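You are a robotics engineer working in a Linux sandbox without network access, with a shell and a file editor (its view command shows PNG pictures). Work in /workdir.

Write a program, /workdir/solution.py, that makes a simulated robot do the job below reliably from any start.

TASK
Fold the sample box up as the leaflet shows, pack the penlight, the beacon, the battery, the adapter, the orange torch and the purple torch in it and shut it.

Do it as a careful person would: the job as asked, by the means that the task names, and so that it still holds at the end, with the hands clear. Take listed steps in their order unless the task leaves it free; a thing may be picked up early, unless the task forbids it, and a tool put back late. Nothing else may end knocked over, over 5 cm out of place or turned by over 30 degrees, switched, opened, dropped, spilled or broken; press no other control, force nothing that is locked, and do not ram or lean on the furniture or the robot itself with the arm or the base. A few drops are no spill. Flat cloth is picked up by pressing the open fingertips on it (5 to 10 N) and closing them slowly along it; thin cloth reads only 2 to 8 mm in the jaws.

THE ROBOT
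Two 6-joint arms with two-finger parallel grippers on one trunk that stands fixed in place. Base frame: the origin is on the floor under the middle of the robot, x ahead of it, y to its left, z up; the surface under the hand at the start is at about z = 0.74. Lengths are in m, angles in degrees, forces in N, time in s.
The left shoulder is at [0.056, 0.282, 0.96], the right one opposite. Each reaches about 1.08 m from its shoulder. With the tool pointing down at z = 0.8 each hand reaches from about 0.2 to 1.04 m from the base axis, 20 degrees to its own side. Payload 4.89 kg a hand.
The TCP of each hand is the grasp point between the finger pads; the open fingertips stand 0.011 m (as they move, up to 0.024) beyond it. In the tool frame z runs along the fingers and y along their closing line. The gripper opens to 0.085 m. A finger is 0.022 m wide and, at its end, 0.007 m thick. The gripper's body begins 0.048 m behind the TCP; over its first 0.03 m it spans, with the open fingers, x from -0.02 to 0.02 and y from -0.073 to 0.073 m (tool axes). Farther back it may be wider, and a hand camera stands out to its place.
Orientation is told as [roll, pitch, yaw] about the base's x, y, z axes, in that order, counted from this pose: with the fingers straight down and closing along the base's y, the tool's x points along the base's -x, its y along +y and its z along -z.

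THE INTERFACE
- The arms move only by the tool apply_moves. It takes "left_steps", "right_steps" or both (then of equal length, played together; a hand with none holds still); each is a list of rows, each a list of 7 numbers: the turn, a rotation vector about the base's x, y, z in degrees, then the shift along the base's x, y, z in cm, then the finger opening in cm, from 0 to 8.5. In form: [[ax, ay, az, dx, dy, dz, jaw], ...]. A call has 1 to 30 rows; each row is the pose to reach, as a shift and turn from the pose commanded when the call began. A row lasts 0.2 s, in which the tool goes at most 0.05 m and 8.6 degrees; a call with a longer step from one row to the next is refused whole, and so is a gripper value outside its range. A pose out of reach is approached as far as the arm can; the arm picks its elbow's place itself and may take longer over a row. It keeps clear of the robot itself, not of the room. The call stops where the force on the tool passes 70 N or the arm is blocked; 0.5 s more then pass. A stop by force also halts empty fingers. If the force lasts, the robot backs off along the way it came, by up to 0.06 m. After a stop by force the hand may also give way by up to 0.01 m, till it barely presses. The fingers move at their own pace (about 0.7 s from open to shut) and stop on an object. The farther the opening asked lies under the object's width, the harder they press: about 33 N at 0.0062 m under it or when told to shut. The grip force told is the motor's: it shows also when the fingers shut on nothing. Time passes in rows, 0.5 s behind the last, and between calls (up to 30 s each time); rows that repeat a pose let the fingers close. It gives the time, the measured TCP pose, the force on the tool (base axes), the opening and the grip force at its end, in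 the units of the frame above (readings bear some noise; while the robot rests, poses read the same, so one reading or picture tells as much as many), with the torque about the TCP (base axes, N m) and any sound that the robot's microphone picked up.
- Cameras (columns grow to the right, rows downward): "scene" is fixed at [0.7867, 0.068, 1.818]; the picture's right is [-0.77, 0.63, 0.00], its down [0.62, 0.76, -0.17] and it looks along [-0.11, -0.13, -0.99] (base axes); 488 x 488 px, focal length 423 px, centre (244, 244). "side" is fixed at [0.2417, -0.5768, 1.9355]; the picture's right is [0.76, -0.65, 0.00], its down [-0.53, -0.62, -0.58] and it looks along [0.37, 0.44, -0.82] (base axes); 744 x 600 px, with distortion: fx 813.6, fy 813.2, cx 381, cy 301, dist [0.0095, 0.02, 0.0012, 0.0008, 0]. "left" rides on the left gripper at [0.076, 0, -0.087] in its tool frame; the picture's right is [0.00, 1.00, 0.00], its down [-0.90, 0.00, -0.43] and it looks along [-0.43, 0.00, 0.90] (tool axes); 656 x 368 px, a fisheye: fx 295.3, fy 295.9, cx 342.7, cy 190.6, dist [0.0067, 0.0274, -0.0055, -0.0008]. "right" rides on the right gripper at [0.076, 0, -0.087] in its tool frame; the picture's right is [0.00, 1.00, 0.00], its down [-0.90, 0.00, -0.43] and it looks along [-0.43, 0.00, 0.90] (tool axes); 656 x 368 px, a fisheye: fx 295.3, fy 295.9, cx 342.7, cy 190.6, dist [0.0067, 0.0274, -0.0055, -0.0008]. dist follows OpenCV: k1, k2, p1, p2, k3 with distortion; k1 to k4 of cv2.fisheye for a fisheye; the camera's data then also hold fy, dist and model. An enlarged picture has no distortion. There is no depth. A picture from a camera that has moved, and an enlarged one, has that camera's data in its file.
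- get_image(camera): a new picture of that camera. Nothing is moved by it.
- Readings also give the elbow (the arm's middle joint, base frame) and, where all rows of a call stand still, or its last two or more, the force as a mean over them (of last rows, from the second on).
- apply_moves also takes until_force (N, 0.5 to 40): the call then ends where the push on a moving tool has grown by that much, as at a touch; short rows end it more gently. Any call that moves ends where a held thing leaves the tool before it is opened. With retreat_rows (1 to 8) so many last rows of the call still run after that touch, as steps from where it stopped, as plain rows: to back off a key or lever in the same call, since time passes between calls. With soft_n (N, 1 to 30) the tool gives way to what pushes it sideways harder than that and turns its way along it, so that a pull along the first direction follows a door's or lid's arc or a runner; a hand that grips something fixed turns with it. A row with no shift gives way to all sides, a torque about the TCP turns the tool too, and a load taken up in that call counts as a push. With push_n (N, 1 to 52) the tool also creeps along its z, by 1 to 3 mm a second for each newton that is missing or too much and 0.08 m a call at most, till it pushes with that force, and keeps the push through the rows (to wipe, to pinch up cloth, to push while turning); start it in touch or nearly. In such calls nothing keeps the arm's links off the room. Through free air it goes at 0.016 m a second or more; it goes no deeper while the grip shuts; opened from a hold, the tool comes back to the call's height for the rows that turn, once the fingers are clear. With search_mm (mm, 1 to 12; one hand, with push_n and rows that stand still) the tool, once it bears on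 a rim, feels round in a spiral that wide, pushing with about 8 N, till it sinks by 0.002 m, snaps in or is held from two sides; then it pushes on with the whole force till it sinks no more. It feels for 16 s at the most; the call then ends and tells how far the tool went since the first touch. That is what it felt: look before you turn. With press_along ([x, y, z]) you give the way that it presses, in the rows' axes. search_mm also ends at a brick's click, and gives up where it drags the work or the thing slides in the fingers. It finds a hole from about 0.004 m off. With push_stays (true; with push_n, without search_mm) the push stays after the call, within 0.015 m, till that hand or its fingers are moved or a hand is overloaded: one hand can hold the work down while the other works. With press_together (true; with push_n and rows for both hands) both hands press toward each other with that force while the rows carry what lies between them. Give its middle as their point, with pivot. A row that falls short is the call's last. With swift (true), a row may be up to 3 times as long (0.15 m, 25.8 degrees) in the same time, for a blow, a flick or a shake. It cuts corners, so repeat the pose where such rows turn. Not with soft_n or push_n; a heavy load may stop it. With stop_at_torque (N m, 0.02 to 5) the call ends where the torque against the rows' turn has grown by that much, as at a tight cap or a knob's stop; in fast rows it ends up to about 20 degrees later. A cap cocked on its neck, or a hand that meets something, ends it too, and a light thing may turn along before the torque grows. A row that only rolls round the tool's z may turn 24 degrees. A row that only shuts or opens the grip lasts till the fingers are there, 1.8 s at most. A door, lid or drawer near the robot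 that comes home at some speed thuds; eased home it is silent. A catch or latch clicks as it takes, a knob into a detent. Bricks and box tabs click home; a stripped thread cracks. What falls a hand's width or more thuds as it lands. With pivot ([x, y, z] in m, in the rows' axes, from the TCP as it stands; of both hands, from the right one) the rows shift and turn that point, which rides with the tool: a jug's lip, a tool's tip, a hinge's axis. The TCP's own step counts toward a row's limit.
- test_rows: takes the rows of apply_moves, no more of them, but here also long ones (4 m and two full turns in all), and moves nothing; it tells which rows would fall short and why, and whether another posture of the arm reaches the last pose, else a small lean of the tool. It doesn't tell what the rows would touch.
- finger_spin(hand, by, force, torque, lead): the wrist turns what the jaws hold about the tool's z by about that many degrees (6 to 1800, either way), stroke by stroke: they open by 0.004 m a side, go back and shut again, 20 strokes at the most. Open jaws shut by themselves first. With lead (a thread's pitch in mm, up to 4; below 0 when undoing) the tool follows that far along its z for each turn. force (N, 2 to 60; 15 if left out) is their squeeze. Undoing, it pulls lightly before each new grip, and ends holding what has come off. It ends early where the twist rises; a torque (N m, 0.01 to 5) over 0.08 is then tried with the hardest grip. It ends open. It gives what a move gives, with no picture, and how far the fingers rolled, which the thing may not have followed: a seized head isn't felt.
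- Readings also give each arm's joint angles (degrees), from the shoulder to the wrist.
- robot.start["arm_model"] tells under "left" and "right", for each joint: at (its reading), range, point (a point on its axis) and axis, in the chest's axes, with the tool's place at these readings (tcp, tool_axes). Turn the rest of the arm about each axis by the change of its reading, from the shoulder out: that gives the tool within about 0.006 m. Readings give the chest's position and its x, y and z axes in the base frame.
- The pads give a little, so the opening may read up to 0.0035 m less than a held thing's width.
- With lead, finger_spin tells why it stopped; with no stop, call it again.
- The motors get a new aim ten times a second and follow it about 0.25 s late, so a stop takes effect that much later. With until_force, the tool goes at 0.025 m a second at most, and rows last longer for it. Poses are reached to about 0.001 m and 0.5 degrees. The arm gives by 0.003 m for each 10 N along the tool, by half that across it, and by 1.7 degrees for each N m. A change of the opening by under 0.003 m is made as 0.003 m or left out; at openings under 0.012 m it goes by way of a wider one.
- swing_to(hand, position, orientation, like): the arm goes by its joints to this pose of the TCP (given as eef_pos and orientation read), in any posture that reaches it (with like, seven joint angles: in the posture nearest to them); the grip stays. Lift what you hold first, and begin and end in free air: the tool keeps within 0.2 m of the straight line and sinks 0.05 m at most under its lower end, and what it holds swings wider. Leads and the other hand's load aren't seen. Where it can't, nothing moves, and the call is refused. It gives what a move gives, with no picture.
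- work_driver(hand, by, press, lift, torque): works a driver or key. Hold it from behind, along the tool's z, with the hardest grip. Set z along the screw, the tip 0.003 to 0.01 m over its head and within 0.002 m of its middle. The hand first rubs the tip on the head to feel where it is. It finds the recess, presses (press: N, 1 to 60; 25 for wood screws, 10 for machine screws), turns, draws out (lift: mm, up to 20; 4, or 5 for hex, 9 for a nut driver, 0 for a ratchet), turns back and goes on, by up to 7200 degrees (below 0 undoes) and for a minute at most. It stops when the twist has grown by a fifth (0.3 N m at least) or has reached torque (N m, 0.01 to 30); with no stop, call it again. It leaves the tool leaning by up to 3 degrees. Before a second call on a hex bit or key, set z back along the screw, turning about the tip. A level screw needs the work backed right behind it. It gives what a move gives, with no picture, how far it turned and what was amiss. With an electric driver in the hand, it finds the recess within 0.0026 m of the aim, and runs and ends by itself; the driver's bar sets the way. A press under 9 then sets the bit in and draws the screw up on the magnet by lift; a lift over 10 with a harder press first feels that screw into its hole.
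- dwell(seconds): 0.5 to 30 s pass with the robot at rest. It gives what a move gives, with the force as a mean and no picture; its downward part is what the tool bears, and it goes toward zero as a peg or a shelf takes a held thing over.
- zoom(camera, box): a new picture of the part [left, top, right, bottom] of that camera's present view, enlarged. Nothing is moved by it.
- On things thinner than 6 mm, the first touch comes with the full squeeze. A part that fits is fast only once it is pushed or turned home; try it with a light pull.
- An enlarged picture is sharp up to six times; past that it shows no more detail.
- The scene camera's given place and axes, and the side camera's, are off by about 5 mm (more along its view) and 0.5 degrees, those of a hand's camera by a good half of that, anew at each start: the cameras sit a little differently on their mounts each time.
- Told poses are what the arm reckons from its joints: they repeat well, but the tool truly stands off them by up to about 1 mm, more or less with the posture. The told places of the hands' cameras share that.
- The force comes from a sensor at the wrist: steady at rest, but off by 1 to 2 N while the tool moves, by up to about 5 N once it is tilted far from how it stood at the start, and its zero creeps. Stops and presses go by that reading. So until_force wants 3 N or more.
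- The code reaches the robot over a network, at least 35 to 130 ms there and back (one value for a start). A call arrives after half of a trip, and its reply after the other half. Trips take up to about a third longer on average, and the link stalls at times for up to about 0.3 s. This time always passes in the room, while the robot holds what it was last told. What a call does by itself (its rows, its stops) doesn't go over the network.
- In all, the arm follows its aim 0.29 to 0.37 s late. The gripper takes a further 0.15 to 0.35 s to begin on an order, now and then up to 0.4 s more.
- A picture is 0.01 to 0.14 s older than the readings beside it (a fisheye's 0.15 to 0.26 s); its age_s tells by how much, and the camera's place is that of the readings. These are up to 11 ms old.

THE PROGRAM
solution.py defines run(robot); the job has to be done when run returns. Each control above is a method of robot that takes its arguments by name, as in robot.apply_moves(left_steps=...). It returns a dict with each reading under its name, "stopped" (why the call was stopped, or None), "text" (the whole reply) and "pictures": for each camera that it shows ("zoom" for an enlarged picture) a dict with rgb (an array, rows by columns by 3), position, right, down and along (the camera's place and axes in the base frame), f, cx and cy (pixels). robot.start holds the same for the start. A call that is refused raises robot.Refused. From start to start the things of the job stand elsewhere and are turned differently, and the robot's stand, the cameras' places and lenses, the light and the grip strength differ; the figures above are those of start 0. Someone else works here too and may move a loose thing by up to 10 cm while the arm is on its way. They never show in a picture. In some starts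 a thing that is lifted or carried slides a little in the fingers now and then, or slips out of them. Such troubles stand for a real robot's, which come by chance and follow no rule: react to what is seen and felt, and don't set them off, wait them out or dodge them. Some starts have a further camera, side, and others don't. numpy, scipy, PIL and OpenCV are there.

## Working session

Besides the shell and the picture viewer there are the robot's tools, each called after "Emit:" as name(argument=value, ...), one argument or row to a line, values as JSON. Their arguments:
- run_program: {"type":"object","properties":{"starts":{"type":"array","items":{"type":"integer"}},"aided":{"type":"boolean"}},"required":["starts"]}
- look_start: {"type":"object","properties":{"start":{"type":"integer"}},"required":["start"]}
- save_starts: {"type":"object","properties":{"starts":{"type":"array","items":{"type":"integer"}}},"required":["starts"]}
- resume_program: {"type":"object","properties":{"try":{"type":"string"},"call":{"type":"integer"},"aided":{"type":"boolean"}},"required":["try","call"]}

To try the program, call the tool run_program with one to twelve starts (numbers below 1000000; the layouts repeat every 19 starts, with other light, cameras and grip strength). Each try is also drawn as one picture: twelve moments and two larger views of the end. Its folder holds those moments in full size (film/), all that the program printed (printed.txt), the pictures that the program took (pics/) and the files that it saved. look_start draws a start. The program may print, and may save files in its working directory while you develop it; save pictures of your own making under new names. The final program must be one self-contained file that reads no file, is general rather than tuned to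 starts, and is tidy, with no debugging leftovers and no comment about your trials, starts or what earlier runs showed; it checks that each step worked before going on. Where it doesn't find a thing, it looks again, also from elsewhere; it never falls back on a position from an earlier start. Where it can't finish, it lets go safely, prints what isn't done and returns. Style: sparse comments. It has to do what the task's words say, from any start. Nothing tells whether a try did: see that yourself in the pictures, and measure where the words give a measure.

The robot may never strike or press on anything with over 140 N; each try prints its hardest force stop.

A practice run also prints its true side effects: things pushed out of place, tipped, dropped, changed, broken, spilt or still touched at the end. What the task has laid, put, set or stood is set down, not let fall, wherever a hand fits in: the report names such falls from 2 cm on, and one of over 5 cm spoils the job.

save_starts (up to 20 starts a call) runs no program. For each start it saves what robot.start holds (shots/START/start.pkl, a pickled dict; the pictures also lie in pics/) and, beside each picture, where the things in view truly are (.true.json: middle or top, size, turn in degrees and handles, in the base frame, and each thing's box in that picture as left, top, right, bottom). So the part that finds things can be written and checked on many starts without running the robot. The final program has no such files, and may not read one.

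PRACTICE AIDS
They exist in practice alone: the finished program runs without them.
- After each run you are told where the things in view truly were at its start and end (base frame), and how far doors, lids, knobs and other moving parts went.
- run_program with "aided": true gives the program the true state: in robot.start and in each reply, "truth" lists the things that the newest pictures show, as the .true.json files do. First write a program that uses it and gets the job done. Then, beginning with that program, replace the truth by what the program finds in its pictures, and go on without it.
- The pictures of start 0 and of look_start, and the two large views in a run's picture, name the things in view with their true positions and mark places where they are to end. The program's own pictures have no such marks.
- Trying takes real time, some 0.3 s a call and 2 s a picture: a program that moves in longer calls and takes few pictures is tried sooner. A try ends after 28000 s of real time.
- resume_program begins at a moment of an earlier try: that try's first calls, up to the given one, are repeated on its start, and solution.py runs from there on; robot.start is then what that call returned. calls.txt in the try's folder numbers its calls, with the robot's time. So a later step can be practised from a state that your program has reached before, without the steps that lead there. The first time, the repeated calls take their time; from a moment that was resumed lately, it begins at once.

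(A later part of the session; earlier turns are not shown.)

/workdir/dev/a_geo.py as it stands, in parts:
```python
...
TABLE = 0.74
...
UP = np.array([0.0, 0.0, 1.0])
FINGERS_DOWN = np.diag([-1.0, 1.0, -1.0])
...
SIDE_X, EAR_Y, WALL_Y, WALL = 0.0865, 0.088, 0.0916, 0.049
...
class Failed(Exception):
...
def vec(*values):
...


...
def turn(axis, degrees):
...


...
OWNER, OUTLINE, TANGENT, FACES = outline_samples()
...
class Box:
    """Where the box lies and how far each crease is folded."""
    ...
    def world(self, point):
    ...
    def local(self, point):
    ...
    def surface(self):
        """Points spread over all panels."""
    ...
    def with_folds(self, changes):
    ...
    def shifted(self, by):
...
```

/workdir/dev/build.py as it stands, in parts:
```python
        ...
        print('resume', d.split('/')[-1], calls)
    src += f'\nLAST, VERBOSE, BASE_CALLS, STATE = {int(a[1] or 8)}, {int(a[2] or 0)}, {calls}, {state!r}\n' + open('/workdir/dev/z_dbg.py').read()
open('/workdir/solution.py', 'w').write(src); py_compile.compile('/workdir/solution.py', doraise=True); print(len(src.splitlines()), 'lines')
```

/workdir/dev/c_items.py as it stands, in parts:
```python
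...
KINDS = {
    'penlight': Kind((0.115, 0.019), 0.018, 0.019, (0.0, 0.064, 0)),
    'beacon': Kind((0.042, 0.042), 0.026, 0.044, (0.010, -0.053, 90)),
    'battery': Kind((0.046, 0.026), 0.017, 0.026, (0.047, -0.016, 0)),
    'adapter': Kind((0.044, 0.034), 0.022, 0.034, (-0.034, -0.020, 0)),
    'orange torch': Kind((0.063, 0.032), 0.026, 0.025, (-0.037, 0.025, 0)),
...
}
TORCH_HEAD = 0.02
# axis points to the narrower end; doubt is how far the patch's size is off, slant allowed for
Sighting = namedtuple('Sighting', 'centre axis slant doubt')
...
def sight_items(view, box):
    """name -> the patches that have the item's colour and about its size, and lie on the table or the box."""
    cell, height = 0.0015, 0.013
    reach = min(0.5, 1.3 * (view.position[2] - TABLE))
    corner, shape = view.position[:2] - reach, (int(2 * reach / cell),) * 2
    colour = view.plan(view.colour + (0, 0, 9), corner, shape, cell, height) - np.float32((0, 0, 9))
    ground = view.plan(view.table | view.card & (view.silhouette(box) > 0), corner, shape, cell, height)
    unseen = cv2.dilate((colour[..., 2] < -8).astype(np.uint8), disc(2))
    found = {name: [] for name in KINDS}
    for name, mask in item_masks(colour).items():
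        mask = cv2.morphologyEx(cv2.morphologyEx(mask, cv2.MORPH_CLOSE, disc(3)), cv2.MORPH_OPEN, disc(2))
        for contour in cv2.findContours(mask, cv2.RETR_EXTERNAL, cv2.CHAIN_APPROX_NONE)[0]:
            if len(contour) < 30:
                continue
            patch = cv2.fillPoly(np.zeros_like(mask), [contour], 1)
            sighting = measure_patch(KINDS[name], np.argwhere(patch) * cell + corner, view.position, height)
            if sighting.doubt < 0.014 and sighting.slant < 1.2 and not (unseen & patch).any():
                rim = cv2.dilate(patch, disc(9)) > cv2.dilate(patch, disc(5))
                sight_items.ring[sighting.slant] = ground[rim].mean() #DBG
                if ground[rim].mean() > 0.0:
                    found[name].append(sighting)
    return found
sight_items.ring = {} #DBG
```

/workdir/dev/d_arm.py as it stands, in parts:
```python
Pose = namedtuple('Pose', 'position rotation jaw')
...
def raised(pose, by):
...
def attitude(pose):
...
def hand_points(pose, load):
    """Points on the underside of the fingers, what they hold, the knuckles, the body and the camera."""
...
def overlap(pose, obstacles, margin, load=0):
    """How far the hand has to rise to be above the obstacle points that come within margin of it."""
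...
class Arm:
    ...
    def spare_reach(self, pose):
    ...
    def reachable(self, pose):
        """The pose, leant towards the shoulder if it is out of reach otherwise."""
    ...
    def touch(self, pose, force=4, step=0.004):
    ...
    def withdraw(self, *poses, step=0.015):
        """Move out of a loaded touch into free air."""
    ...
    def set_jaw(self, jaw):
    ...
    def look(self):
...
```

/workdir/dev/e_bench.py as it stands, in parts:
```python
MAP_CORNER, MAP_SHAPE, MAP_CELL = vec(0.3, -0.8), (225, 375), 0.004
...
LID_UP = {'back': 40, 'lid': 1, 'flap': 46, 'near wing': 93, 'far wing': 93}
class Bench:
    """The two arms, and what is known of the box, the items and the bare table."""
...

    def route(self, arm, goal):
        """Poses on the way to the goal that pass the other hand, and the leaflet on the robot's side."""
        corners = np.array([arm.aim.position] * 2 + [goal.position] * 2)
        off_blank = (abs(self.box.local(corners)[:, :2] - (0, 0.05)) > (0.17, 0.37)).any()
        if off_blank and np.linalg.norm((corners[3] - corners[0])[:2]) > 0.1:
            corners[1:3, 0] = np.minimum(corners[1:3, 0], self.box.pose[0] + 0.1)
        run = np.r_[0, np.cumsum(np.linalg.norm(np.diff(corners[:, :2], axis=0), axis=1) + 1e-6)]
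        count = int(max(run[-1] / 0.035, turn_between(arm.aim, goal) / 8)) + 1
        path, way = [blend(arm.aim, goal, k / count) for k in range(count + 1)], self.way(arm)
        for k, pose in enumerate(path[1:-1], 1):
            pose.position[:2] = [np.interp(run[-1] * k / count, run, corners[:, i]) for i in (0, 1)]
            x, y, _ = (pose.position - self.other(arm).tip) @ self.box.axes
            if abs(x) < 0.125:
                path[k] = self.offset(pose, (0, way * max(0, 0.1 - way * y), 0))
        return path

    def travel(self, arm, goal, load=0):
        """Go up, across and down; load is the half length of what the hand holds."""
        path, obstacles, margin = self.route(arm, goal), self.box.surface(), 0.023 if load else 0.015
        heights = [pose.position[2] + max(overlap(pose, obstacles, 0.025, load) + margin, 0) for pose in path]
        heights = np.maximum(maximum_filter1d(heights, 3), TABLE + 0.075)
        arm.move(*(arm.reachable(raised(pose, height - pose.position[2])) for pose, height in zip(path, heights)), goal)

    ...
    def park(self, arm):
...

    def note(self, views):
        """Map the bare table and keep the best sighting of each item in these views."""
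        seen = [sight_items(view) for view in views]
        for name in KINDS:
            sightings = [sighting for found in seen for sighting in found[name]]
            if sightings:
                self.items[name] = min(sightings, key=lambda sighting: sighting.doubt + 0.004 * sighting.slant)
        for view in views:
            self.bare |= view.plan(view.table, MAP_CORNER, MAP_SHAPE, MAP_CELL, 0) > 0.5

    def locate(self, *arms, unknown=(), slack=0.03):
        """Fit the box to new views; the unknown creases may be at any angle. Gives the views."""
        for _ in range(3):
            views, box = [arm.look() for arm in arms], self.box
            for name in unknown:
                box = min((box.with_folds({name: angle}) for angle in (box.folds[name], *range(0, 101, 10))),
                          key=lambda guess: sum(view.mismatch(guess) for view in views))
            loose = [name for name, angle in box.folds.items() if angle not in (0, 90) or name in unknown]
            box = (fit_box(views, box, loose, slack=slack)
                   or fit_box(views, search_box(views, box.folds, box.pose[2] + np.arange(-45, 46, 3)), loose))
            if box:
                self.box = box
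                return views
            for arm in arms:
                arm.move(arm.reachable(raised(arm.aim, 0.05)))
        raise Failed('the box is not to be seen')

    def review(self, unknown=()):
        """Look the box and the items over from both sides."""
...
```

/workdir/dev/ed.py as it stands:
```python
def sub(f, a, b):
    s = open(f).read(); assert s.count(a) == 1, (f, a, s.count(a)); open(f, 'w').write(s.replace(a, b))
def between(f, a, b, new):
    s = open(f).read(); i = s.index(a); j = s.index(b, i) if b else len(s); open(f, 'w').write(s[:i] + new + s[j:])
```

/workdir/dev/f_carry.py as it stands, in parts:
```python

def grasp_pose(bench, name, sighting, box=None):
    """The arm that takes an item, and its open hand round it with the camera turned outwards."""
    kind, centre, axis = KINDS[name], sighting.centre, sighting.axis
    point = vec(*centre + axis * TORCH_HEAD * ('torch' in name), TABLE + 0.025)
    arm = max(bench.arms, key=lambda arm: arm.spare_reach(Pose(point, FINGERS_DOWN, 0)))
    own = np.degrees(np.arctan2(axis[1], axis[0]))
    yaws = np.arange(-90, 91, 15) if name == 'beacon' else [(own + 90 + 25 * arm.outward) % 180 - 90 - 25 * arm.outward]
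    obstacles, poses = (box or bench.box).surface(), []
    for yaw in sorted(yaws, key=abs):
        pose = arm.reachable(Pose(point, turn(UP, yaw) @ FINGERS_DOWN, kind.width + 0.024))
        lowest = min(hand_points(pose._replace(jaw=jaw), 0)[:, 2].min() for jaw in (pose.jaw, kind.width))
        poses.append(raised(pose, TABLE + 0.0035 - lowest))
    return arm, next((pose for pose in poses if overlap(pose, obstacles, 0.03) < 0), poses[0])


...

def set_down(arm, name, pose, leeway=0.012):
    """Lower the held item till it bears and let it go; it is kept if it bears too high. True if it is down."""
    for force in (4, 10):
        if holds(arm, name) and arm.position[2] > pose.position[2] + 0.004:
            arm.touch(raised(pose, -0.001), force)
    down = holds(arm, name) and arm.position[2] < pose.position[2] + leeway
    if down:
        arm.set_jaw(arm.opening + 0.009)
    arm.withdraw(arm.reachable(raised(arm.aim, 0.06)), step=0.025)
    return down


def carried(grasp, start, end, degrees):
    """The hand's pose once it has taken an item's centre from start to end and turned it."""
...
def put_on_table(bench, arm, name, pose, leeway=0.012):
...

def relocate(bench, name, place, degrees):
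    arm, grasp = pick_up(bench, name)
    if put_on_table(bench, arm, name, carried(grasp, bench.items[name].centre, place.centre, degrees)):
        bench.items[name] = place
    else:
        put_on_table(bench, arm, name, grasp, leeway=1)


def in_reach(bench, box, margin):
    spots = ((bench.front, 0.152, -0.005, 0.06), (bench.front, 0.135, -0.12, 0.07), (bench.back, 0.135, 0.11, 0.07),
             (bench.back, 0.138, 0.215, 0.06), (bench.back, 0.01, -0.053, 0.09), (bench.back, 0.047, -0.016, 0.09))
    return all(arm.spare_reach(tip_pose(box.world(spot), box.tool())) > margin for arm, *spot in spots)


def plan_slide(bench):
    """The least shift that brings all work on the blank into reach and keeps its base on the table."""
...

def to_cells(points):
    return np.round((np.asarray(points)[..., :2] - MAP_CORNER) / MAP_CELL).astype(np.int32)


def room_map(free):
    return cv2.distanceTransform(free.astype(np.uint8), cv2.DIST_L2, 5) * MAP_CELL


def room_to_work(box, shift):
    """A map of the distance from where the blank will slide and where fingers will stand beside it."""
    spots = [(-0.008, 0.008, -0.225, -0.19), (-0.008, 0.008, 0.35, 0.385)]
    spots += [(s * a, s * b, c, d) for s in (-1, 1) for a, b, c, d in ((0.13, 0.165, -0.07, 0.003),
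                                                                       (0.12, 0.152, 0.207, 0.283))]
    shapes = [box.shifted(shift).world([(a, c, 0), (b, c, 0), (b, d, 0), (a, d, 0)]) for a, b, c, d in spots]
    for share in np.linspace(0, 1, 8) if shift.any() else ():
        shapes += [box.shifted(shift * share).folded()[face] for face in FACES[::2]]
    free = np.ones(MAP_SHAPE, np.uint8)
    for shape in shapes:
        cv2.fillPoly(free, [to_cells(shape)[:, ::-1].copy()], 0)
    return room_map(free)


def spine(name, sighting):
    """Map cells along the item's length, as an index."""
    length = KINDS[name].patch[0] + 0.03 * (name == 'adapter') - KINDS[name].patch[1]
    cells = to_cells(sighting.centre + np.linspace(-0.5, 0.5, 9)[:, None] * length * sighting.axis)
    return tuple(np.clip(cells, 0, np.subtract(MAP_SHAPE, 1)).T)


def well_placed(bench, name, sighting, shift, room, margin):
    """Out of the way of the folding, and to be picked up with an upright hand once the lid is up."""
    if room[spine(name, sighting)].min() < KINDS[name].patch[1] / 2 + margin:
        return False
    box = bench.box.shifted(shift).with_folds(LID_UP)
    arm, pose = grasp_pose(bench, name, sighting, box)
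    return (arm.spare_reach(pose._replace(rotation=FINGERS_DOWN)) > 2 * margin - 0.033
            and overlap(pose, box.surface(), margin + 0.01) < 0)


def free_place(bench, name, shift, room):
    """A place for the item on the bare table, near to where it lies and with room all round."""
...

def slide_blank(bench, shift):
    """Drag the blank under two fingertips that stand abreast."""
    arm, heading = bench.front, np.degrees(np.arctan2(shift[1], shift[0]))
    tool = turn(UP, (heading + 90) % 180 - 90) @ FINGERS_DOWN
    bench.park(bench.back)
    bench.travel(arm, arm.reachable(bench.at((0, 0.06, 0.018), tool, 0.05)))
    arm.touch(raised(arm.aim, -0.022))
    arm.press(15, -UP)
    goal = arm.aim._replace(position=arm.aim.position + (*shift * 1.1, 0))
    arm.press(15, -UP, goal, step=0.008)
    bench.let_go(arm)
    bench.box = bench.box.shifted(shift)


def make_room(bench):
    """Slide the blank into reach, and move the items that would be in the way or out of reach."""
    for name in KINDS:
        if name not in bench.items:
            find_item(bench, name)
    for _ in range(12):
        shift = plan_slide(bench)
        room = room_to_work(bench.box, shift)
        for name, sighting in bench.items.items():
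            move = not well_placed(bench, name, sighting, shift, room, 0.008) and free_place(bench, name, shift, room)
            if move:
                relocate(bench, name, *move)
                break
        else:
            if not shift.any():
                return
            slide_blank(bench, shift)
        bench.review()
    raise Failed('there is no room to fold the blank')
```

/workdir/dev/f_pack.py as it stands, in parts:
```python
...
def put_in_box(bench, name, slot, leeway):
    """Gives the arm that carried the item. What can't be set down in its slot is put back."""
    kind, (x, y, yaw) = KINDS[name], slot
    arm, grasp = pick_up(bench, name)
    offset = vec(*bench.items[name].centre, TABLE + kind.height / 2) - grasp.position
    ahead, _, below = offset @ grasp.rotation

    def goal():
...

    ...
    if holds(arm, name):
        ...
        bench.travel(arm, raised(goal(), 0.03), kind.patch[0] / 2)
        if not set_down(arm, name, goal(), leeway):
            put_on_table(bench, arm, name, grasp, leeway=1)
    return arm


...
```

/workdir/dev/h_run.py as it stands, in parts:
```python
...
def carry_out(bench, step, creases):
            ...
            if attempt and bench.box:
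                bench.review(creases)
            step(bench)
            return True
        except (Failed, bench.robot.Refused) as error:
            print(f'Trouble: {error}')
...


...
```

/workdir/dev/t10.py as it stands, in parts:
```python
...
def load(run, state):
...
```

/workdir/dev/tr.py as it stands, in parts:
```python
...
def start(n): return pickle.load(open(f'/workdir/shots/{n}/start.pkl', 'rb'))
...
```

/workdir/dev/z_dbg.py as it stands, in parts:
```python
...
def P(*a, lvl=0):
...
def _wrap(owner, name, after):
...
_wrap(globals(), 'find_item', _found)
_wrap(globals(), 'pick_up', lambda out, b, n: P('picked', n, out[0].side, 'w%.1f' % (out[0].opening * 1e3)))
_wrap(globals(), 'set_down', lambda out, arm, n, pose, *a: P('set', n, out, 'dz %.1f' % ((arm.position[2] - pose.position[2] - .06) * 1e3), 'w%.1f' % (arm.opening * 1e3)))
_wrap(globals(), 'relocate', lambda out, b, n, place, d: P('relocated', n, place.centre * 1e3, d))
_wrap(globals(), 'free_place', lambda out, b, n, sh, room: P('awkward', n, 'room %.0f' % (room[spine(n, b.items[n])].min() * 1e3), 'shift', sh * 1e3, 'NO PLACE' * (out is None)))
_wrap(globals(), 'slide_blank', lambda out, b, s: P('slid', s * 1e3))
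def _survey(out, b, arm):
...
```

View /workdir/tmp/a.png

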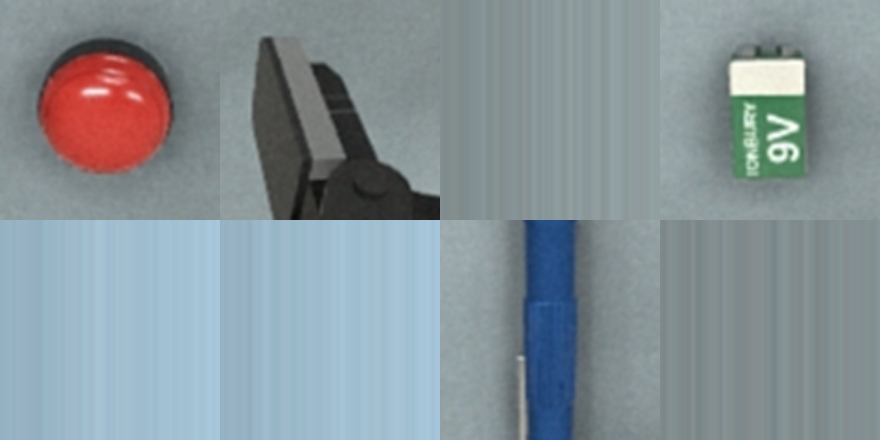

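```bash
cd /workdir/dev; python3 - <<'EOF'
from ed import *
sub('c_items.py', "                sight_items.ring[sighting.slant] = ground[rim].mean() #DBG\n", "")
sub('c_items.py', "sight_items.ring = {} #DBG\n", "")
sub('c_items.py', "ground[rim].mean() > 0.0", "ground[rim].mean() > 0.55")
open('c_items.py', 'a').write('''

def spine(name, sighting):
    """Points along the item's middle line; the item lies within half its width of them."""
    length = KINDS[name].patch[0] + 0.03 * (name == 'adapter') - KINDS[name].patch[1]
    return sighting.centre + np.linspace(-0.5, 0.5, 9)[:, None] * length * sighting.axis
''')
sub('c_items.py', "TORCH_HEAD = 0.02\n", "TORCH_HEAD, CLEAR_SIGHT = 0.02, 0.005\n")

between('e_bench.py', '    def route(', '        run = np.r_', '''    def corners(self, start, end, loaded):
        """The way from start to end: on the robot's side of the leaflet and, with a load, round the raised lid."""
        ends = self.box.local([start, end])
        x, y, _ = ends[ends[:, 1].argmax()]
        if loaded and self.box.folds.get('back', 0) > 15 and ends[:, 1].min() < 0.09 < y:
            beside = -0.13 if x < -0.09 else 0.13
            return self.box.world([(beside, min(y, 0.36), 0), (beside, 0.04, 0)])[::1 if y == ends[0, 1] else -1]
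        off_blank = (abs(ends[:, :2] - (0, 0.05)) > (0.17, 0.37)).any()
        if off_blank and np.linalg.norm((end - start)[:2]) > 0.1:
            return np.minimum([start, end], (self.box.pose[0] + 0.1, np.inf, np.inf))
        return []

    def route(self, arm, goal, loaded):
        """Poses on the way to the goal, which keep to this arm's side of the other hand."""
        corners = np.array([arm.aim.position, *self.corners(arm.aim.position, goal.position, loaded), goal.position])
''')
sub('e_bench.py', "self.route(arm, goal), self.box", "self.route(arm, goal, load > 0), self.box")
between('e_bench.py', '    def note(', '        for view in views:\n            self.bare', '''    def note(self, views):
        """Map the bare table and keep the best sighting of each item in these views."""
        seen = [sight_items(view, self.box) for view in views]
        for name in KINDS:
            sightings = [sighting for found in seen for sighting in found[name]
                         if sighting.doubt < CLEAR_SIGHT or name not in self.items]
            if sightings:
                self.items[name] = min(sightings, key=lambda sighting: sighting.doubt + 0.004 * sighting.slant)
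''')
sub('e_bench.py', "for angle in (box.folds[name], *range(0, 101, 10))", "for angle in (box.folds.get(name, 0), *range(0, 101, 10))")

between('f_carry.py', 'def grasp_pose(', 'def set_down(', '''def nearest_item(bench, name, pose):
    """The gap between the fingertips and the nearest other item, and that item."""
    fingers = hand_points(pose, 0)[:15, :2]
    return min([(cdist(fingers, spine(other, sighting)).min() - KINDS[other].patch[1] / 2, other)
                for other, sighting in bench.items.items() if other != name], default=(1, None))


def grasp_pose(bench, name, sighting, box=None):
    """The arm that takes an item, and its open hand round it, as clear of the box and other items as may be."""
    kind, centre, axis = KINDS[name], sighting.centre, sighting.axis
    point = vec(*centre + axis * TORCH_HEAD * ('torch' in name), TABLE + 0.025)
    arm = max(bench.arms, key=lambda arm: arm.spare_reach(Pose(point, FINGERS_DOWN, 0)))
    own = np.degrees(np.arctan2(axis[1], axis[0]))
    yaws = np.arange(-90, 91, 15) if name == 'beacon' else [(own + 90 + 25 * arm.outward) % 180 - 90 - 25 * arm.outward]
    obstacles, poses = (box or bench.box).surface(), []
    for spare in (0.024, 0.012):
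        for yaw in sorted(yaws, key=abs):
            pose = arm.reachable(Pose(point, turn(UP, yaw) @ FINGERS_DOWN, kind.width + spare))
            lowest = min(hand_points(pose._replace(jaw=jaw), 0)[:, 2].min() for jaw in (pose.jaw, kind.width))
            poses.append(raised(pose, TABLE + 0.0035 - lowest))
            if overlap(poses[-1], obstacles, 0.03) < 0 and nearest_item(bench, name, poses[-1])[0] > 0.008:
                return arm, poses[-1]
    return arm, min(poses, key=lambda pose: max(overlap(pose, obstacles, 0.006), 0)
                    - min(nearest_item(bench, name, pose)[0], 0.008))


def find_item(bench, name):
    """Look until the item has been seen from close above. One that has tumbled shows another size."""
    lookouts = [(arm, x, y * arm.outward) for x in (0.56, 0.74) for y in (0.4, 0.1) for arm in bench.arms]
    known, doubtful = bench.items.pop(name, None), []
    last = known.centre if known else bench.box.pose[:2]
    for _ in range(20):
        if known:
            arm, pose = grasp_pose(bench, name, known)
            pose = Pose(vec(*known.centre, TABLE + 0.15), pose.rotation, pose.jaw)
            pose = raised(pose, max(overlap(pose, bench.box.surface(), 0.025) + 0.015, 0))
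        elif lookouts:
            arm, x, y = lookouts.pop(0)
            pose = Pose(vec(x, y, TABLE + 0.3), FINGERS_DOWN, 0.085)
        else:
            break
        bench.park(bench.other(arm))
        bench.travel(arm, arm.reachable(pose))
        seen = sight_items(arm.look(), bench.box)
        bench.items.update({other: sighting for other in seen.keys() - {name} for sighting in seen[other]
                            if sighting.doubt < 0.003 and sighting.slant < 0.8})
        best = min((sighting for sighting in seen[name]
                    if all(np.linalg.norm(sighting.centre - other.centre) > 0.02 for other in doubtful)),
                   key=lambda sighting: sighting.doubt, default=None)
        if best and known and np.linalg.norm(best.centre - known.centre) < 0.025:
            if best.doubt < CLEAR_SIGHT:
                bench.items[name] = best
                return best
            doubtful.append(best)
            best = None
        known = best
    best = min(doubtful, key=lambda sighting: np.linalg.norm(sighting.centre - last), default=None)
    if best is None or np.linalg.norm(best.centre - last) > 0.35:
        raise Failed(f'the {name} is not to be seen')
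    bench.items[name] = best
    return best


def holds(arm, name):
    return 0.012 < arm.opening < KINDS[name].width + 0.012


def pick_up(bench, name, rearrange=True):
    """Gives the arm that holds the item and its pose at the grasp."""
    for _ in range(4):
        arm, pose = grasp_pose(bench, name, find_item(bench, name))
        gap, neighbour = nearest_item(bench, name, pose)
        if rearrange and gap < 0.002 and not in_box(bench, neighbour) and relocate(bench, neighbour):
            rearrange = False
            continue
        bench.park(bench.other(arm))
        bench.travel(arm, arm.reachable(raised(pose, 0.03)))
        if not arm.touch(pose, 6) or arm.position[2] < pose.position[2] + 0.005:
            arm.set_jaw(0)
            if holds(arm, name):
                return arm, pose._replace(position=arm.aim.position)
            arm.set_jaw(pose.jaw)
        arm.withdraw(arm.reachable(raised(arm.aim, 0.05)))
    raise Failed(f'the {name} could not be picked up')


def in_box(bench, name):
    return max(abs(bench.box.local((*bench.items[name].centre, TABLE)))) < SIDE_X


''')
between('f_carry.py', 'def relocate(', 'def in_reach(', '''def relocate(bench, name, shift=np.zeros(2)):
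    """Move an item to where it is out of the way; False if there is no such place."""
    if not free_place(bench, name, shift):
        return False
    arm, grasp = pick_up(bench, name, rearrange=False)
    place, degrees = free_place(bench, name, shift) or (bench.items[name], 0)
    if put_on_table(bench, arm, name, carried(grasp, bench.items[name].centre, place.centre, degrees)):
        bench.items[name] = place
    else:
        put_on_table(bench, arm, name, grasp, leeway=1)
    return True


''')
between('f_carry.py', 'def to_cells(', 'def slide_blank(', '''def to_cells(points):
    """Map cells, as an index."""
    cells = np.round((np.asarray(points)[..., :2] - MAP_CORNER) / MAP_CELL).astype(np.int32)
    return tuple(np.clip(cells, 0, np.subtract(MAP_SHAPE, 1)).T)


def room_map(free):
    return cv2.distanceTransform(free.astype(np.uint8), cv2.DIST_L2, 5) * MAP_CELL


def room_to_work(box, shift):
    """A map of the distance from where the blank lies and will slide, and where fingers will stand beside it."""
    spots = [(-0.008, 0.008, -0.225, -0.19), (-0.008, 0.008, 0.35, 0.385)]
    spots += [(s * a, s * b, c, d) for s in (-1, 1) for a, b, c, d in ((0.13, 0.165, -0.07, 0.003),
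                                                                       (0.12, 0.152, 0.207, 0.283))]
    shapes = [box.shifted(shift).world([(a, c, 0), (b, c, 0), (b, d, 0), (a, d, 0)]) for a, b, c, d in spots]
    for share in np.linspace(0, 1, 8):
        outline = box.shifted(shift * share).world(OUTLINE)
        shapes += [outline[face] for face in FACES[::2]]
    free = np.ones(MAP_SHAPE, np.uint8)
    for shape in shapes:
        cv2.fillPoly(free, [np.c_[to_cells(shape)[::-1]]], 0)
    return room_map(free)


def well_placed(bench, name, sighting, shift, room, margin):
    """Out of the way of the folding, and to be picked up with an upright hand once the lid is up."""
    if room[to_cells(spine(name, sighting))].min() < KINDS[name].patch[1] / 2 + margin:
        return False
    box = bench.box.shifted(shift).with_folds(LID_UP)
    arm, pose = grasp_pose(bench, name, sighting, box)
    return (arm.spare_reach(pose._replace(rotation=FINGERS_DOWN)) > 2 * margin - 0.033
            and overlap(pose, box.surface(), margin + 0.01) < 0)


def free_place(bench, name, shift):
    """A place for the item on the bare table, near to where it lies and with room all round, and the turn to it."""
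    bare, now, room = bench.bare.astype(np.uint8), bench.items[name], room_to_work(bench.box, shift)
    for other in sorted(bench.items, key=lambda other: other != name):
        line = np.c_[to_cells(spine(other, bench.items[other]))[::-1]]
        cv2.polylines(bare, [line], False, int(other == name), 13 if other == name else int(KINDS[other].width / MAP_CELL))
    space, (arm, grasp), options = room_map(bare), grasp_pose(bench, name, now), []
    for degrees in (0, -45, 45, -90, 90):
        axis = turn(UP, degrees)[:2, :2] @ now.axis
        for spot in np.argwhere(np.minimum(space, room)[::3, ::3] > 0.025) * 3 * MAP_CELL + MAP_CORNER:
            place = now._replace(centre=spot, axis=axis)
            clearance = space[to_cells(spine(name, place))].min() - KINDS[name].patch[1] / 2
            if clearance > 0.022:
                cost = np.linalg.norm(spot - now.centre) + abs(degrees) / 900 - 8 * min(clearance, 0.04)
                options.append((cost, degrees, place))
    options.sort(key=lambda option: option[0])
    for margin in (0.018, 0.011):
        for _, degrees, place in options:
            goal = carried(grasp, now.centre, place.centre, degrees)
            if (arm.spare_reach(goal) > 0.02 and abs(attitude(goal)[2]) < 2.2
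                    and well_placed(bench, name, place, shift, room, margin)):
                return place, degrees
    return None


''')
sub('f_carry.py', '''        for name, sighting in bench.items.items():
            move = not well_placed(bench, name, sighting, shift, room, 0.008) and free_place(bench, name, shift, room)
            if move:
                relocate(bench, name, *move)
                break
        else:
            if not shift.any():
''', '''        awkward = [name for name, sighting in bench.items.items()
                   if not well_placed(bench, name, sighting, shift, room, 0.008)]
        if not any(relocate(bench, name, shift) for name in awkward):
            if not shift.any():
''')
sub('f_pack.py', '''        if not set_down(arm, name, goal(), leeway):
''', '''        if set_down(arm, name, goal(), leeway):
            bench.items[name] = bench.items[name]._replace(centre=goal().position[:2])
        else:
''')
sub('h_run.py', "                bench.review(creases)\n", "                bench.review(creases)\n                if bench.box.folds.get('back', 0) < 15:\n                    make_room(bench)\n")
sub('z_dbg.py', "lambda out, b, n, place, d: P('relocated', n, place.centre * 1e3, d))", "lambda out, b, n, *a: out and P('relocated', n, b.items[n].centre * 1e3))")
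between('z_dbg.py', "_wrap(globals(), 'free_place'", "_wrap(globals(), 'slide_blank'", "_wrap(globals(), 'free_place', lambda out, b, n, sh: out is None and P('NO PLACE', n))\n")
sub('z_dbg.py', "lambda out, b, n: P('picked'", "lambda out, b, n, **k: P('picked'")
EOF
python3 build.py dev 8 1; cat > t12.py <<'EOF'
from t10 import *
import time, tr
class R: pass
for run in sorted(glob.glob('/workdir/runs/052*')+glob.glob('/workdir/runs/049_start12')+glob.glob('/workdir/runs/049_start3')):
    run = run.split('/')[-1]; n = int(run.split('start')[1]); st, cams = load(run, 1)
    r = R(); r.start = tr.start(n); b = Bench(r); b.box = Box(*st['box'][0], {}); b.items = {k: Sighting(*v) for k, v in st['items'].items()}; b.bare = np.unpackbits(st['bare'])[:b.bare.size].reshape(MAP_SHAPE) > 0
    shift = plan_slide(b); room = room_to_work(b.box, shift); out = []
    for name, s in b.items.items():
        if not well_placed(b, name, s, shift, room, 0.008):
            t = time.process_time(); p = free_place(b, name, shift); out.append(f"{name[:3]} {np.round(s.centre*1e3)}->{p and (np.round(p[0].centre*1e3), p[1])} {time.process_time()-t:.1f}s")
            if p: b.items[name] = p[0]
    print(n, shift * 1e3, *out)
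EOF
python3 t12.py
```

```text
1490 lines
12 [-100.   50.] pen [593. 262.]->(array([600., 268.]), -45) 0.2s bat [673. 259.]->(array([696., 304.]), 0) 0.2s ada [1009. -294.]->(array([ 972., -344.]), 0) 0.3s
3 [0. 0.]
0 [-60. -40.] pen [579. 195.]->(array([612., 280.]), 0) 0.3s bea [918. 210.]->(array([924., 316.]), 0) 0.3s ora [ 655. -241.]->(array([ 624., -284.]), 0) 0.3s pur [ 757. -302.]->(array([ 804., -344.]), 0) 0.3s
10 [-30.  10.] pur [ 711. -286.]->(array([ 708., -320.]), 0) 0.3s
13 [0. 0.] bea [904. 108.]->(array([852., 400.]), 0) 0.3s
15 [-20.   0.]
4 [0. 0.] bat [1013.  327.]->(array([972., 328.]), 0) 0.3s
5 [-50. 160.] pen [728. 263.]->(array([672., 340.]), 90) 0.2s bea [648. 100.]->(array([936., 316.]), 0) 0.2s
6 [0. 0.]
9 [0. 0.] bat [893. 204.]->(array([912., 208.]), 0) 0.3s ada [935.   9.]->(array([900.,  40.]), 0) 0.4s
```

```bash
cd /workdir; ls dev; wc -l dev/*.py solution.py
```

```text
a_geo.py
b_vis.py
br.py
build.py
c_items.py
d_arm.py
e1.py
e10.py
e11.py
e12.py
e13.py
e14.py
e15.py
e2.py
e3.py
e4.py
e5.py
e6.py
e7.py
e8.py
e9.py
e_bench.py
ed.py
f_carry.py
f_pack.py
g_fold.py
h_run.py
lg.py
lib.py
m.py
mk.sh
prim.py
t1.py
t10.py
t11.py
t12.py
t2.py
t3.py
t4.py
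t5.py
t6.py
t7.py
t8.py
t9.py
tr.py
x1.py
z_dbg.py
   145 dev/a_geo.py
   157 dev/b_vis.py
    38 dev/br.py
    13 dev/build.py
    86 dev/c_items.py
   154 dev/d_arm.py
    21 dev/e1.py
    16 dev/e10.py
    19 dev/e11.py
    16 dev/e12.py
    17 dev/e13.py
    30 dev/e14.py
    34 dev/e15.py
    29 dev/e2.py
    19 dev/e3.py
    16 dev/e4.py
     3 dev/e5.py
    17 dev/e6.py
    15 dev/e7.py
    15 dev/e8.py
    10 dev/e9.py
   155 dev/e_bench.py
     4 dev/ed.py
   239 dev/f_carry.py
    85 dev/f_pack.py
   300 dev/g_fold.py
    54 dev/h_run.py
    28 dev/lg.py
    94 dev/lib.py
    15 dev/m.py
   227 dev/prim.py
    21 dev/t1.py
    19 dev/t10.py
    11 dev/t11.py
    12 dev/t12.py
    19 dev/t2.py
    22 dev/t3.py
    18 dev/t4.py
    21 dev/t5.py
    14 dev/t6.py
     9 dev/t7.py
    16 dev/t8.py
    14 dev/t9.py
    25 dev/tr.py
    19 dev/x1.py
   113 dev/z_dbg.py
  1490 solution.py
  3914 total
```

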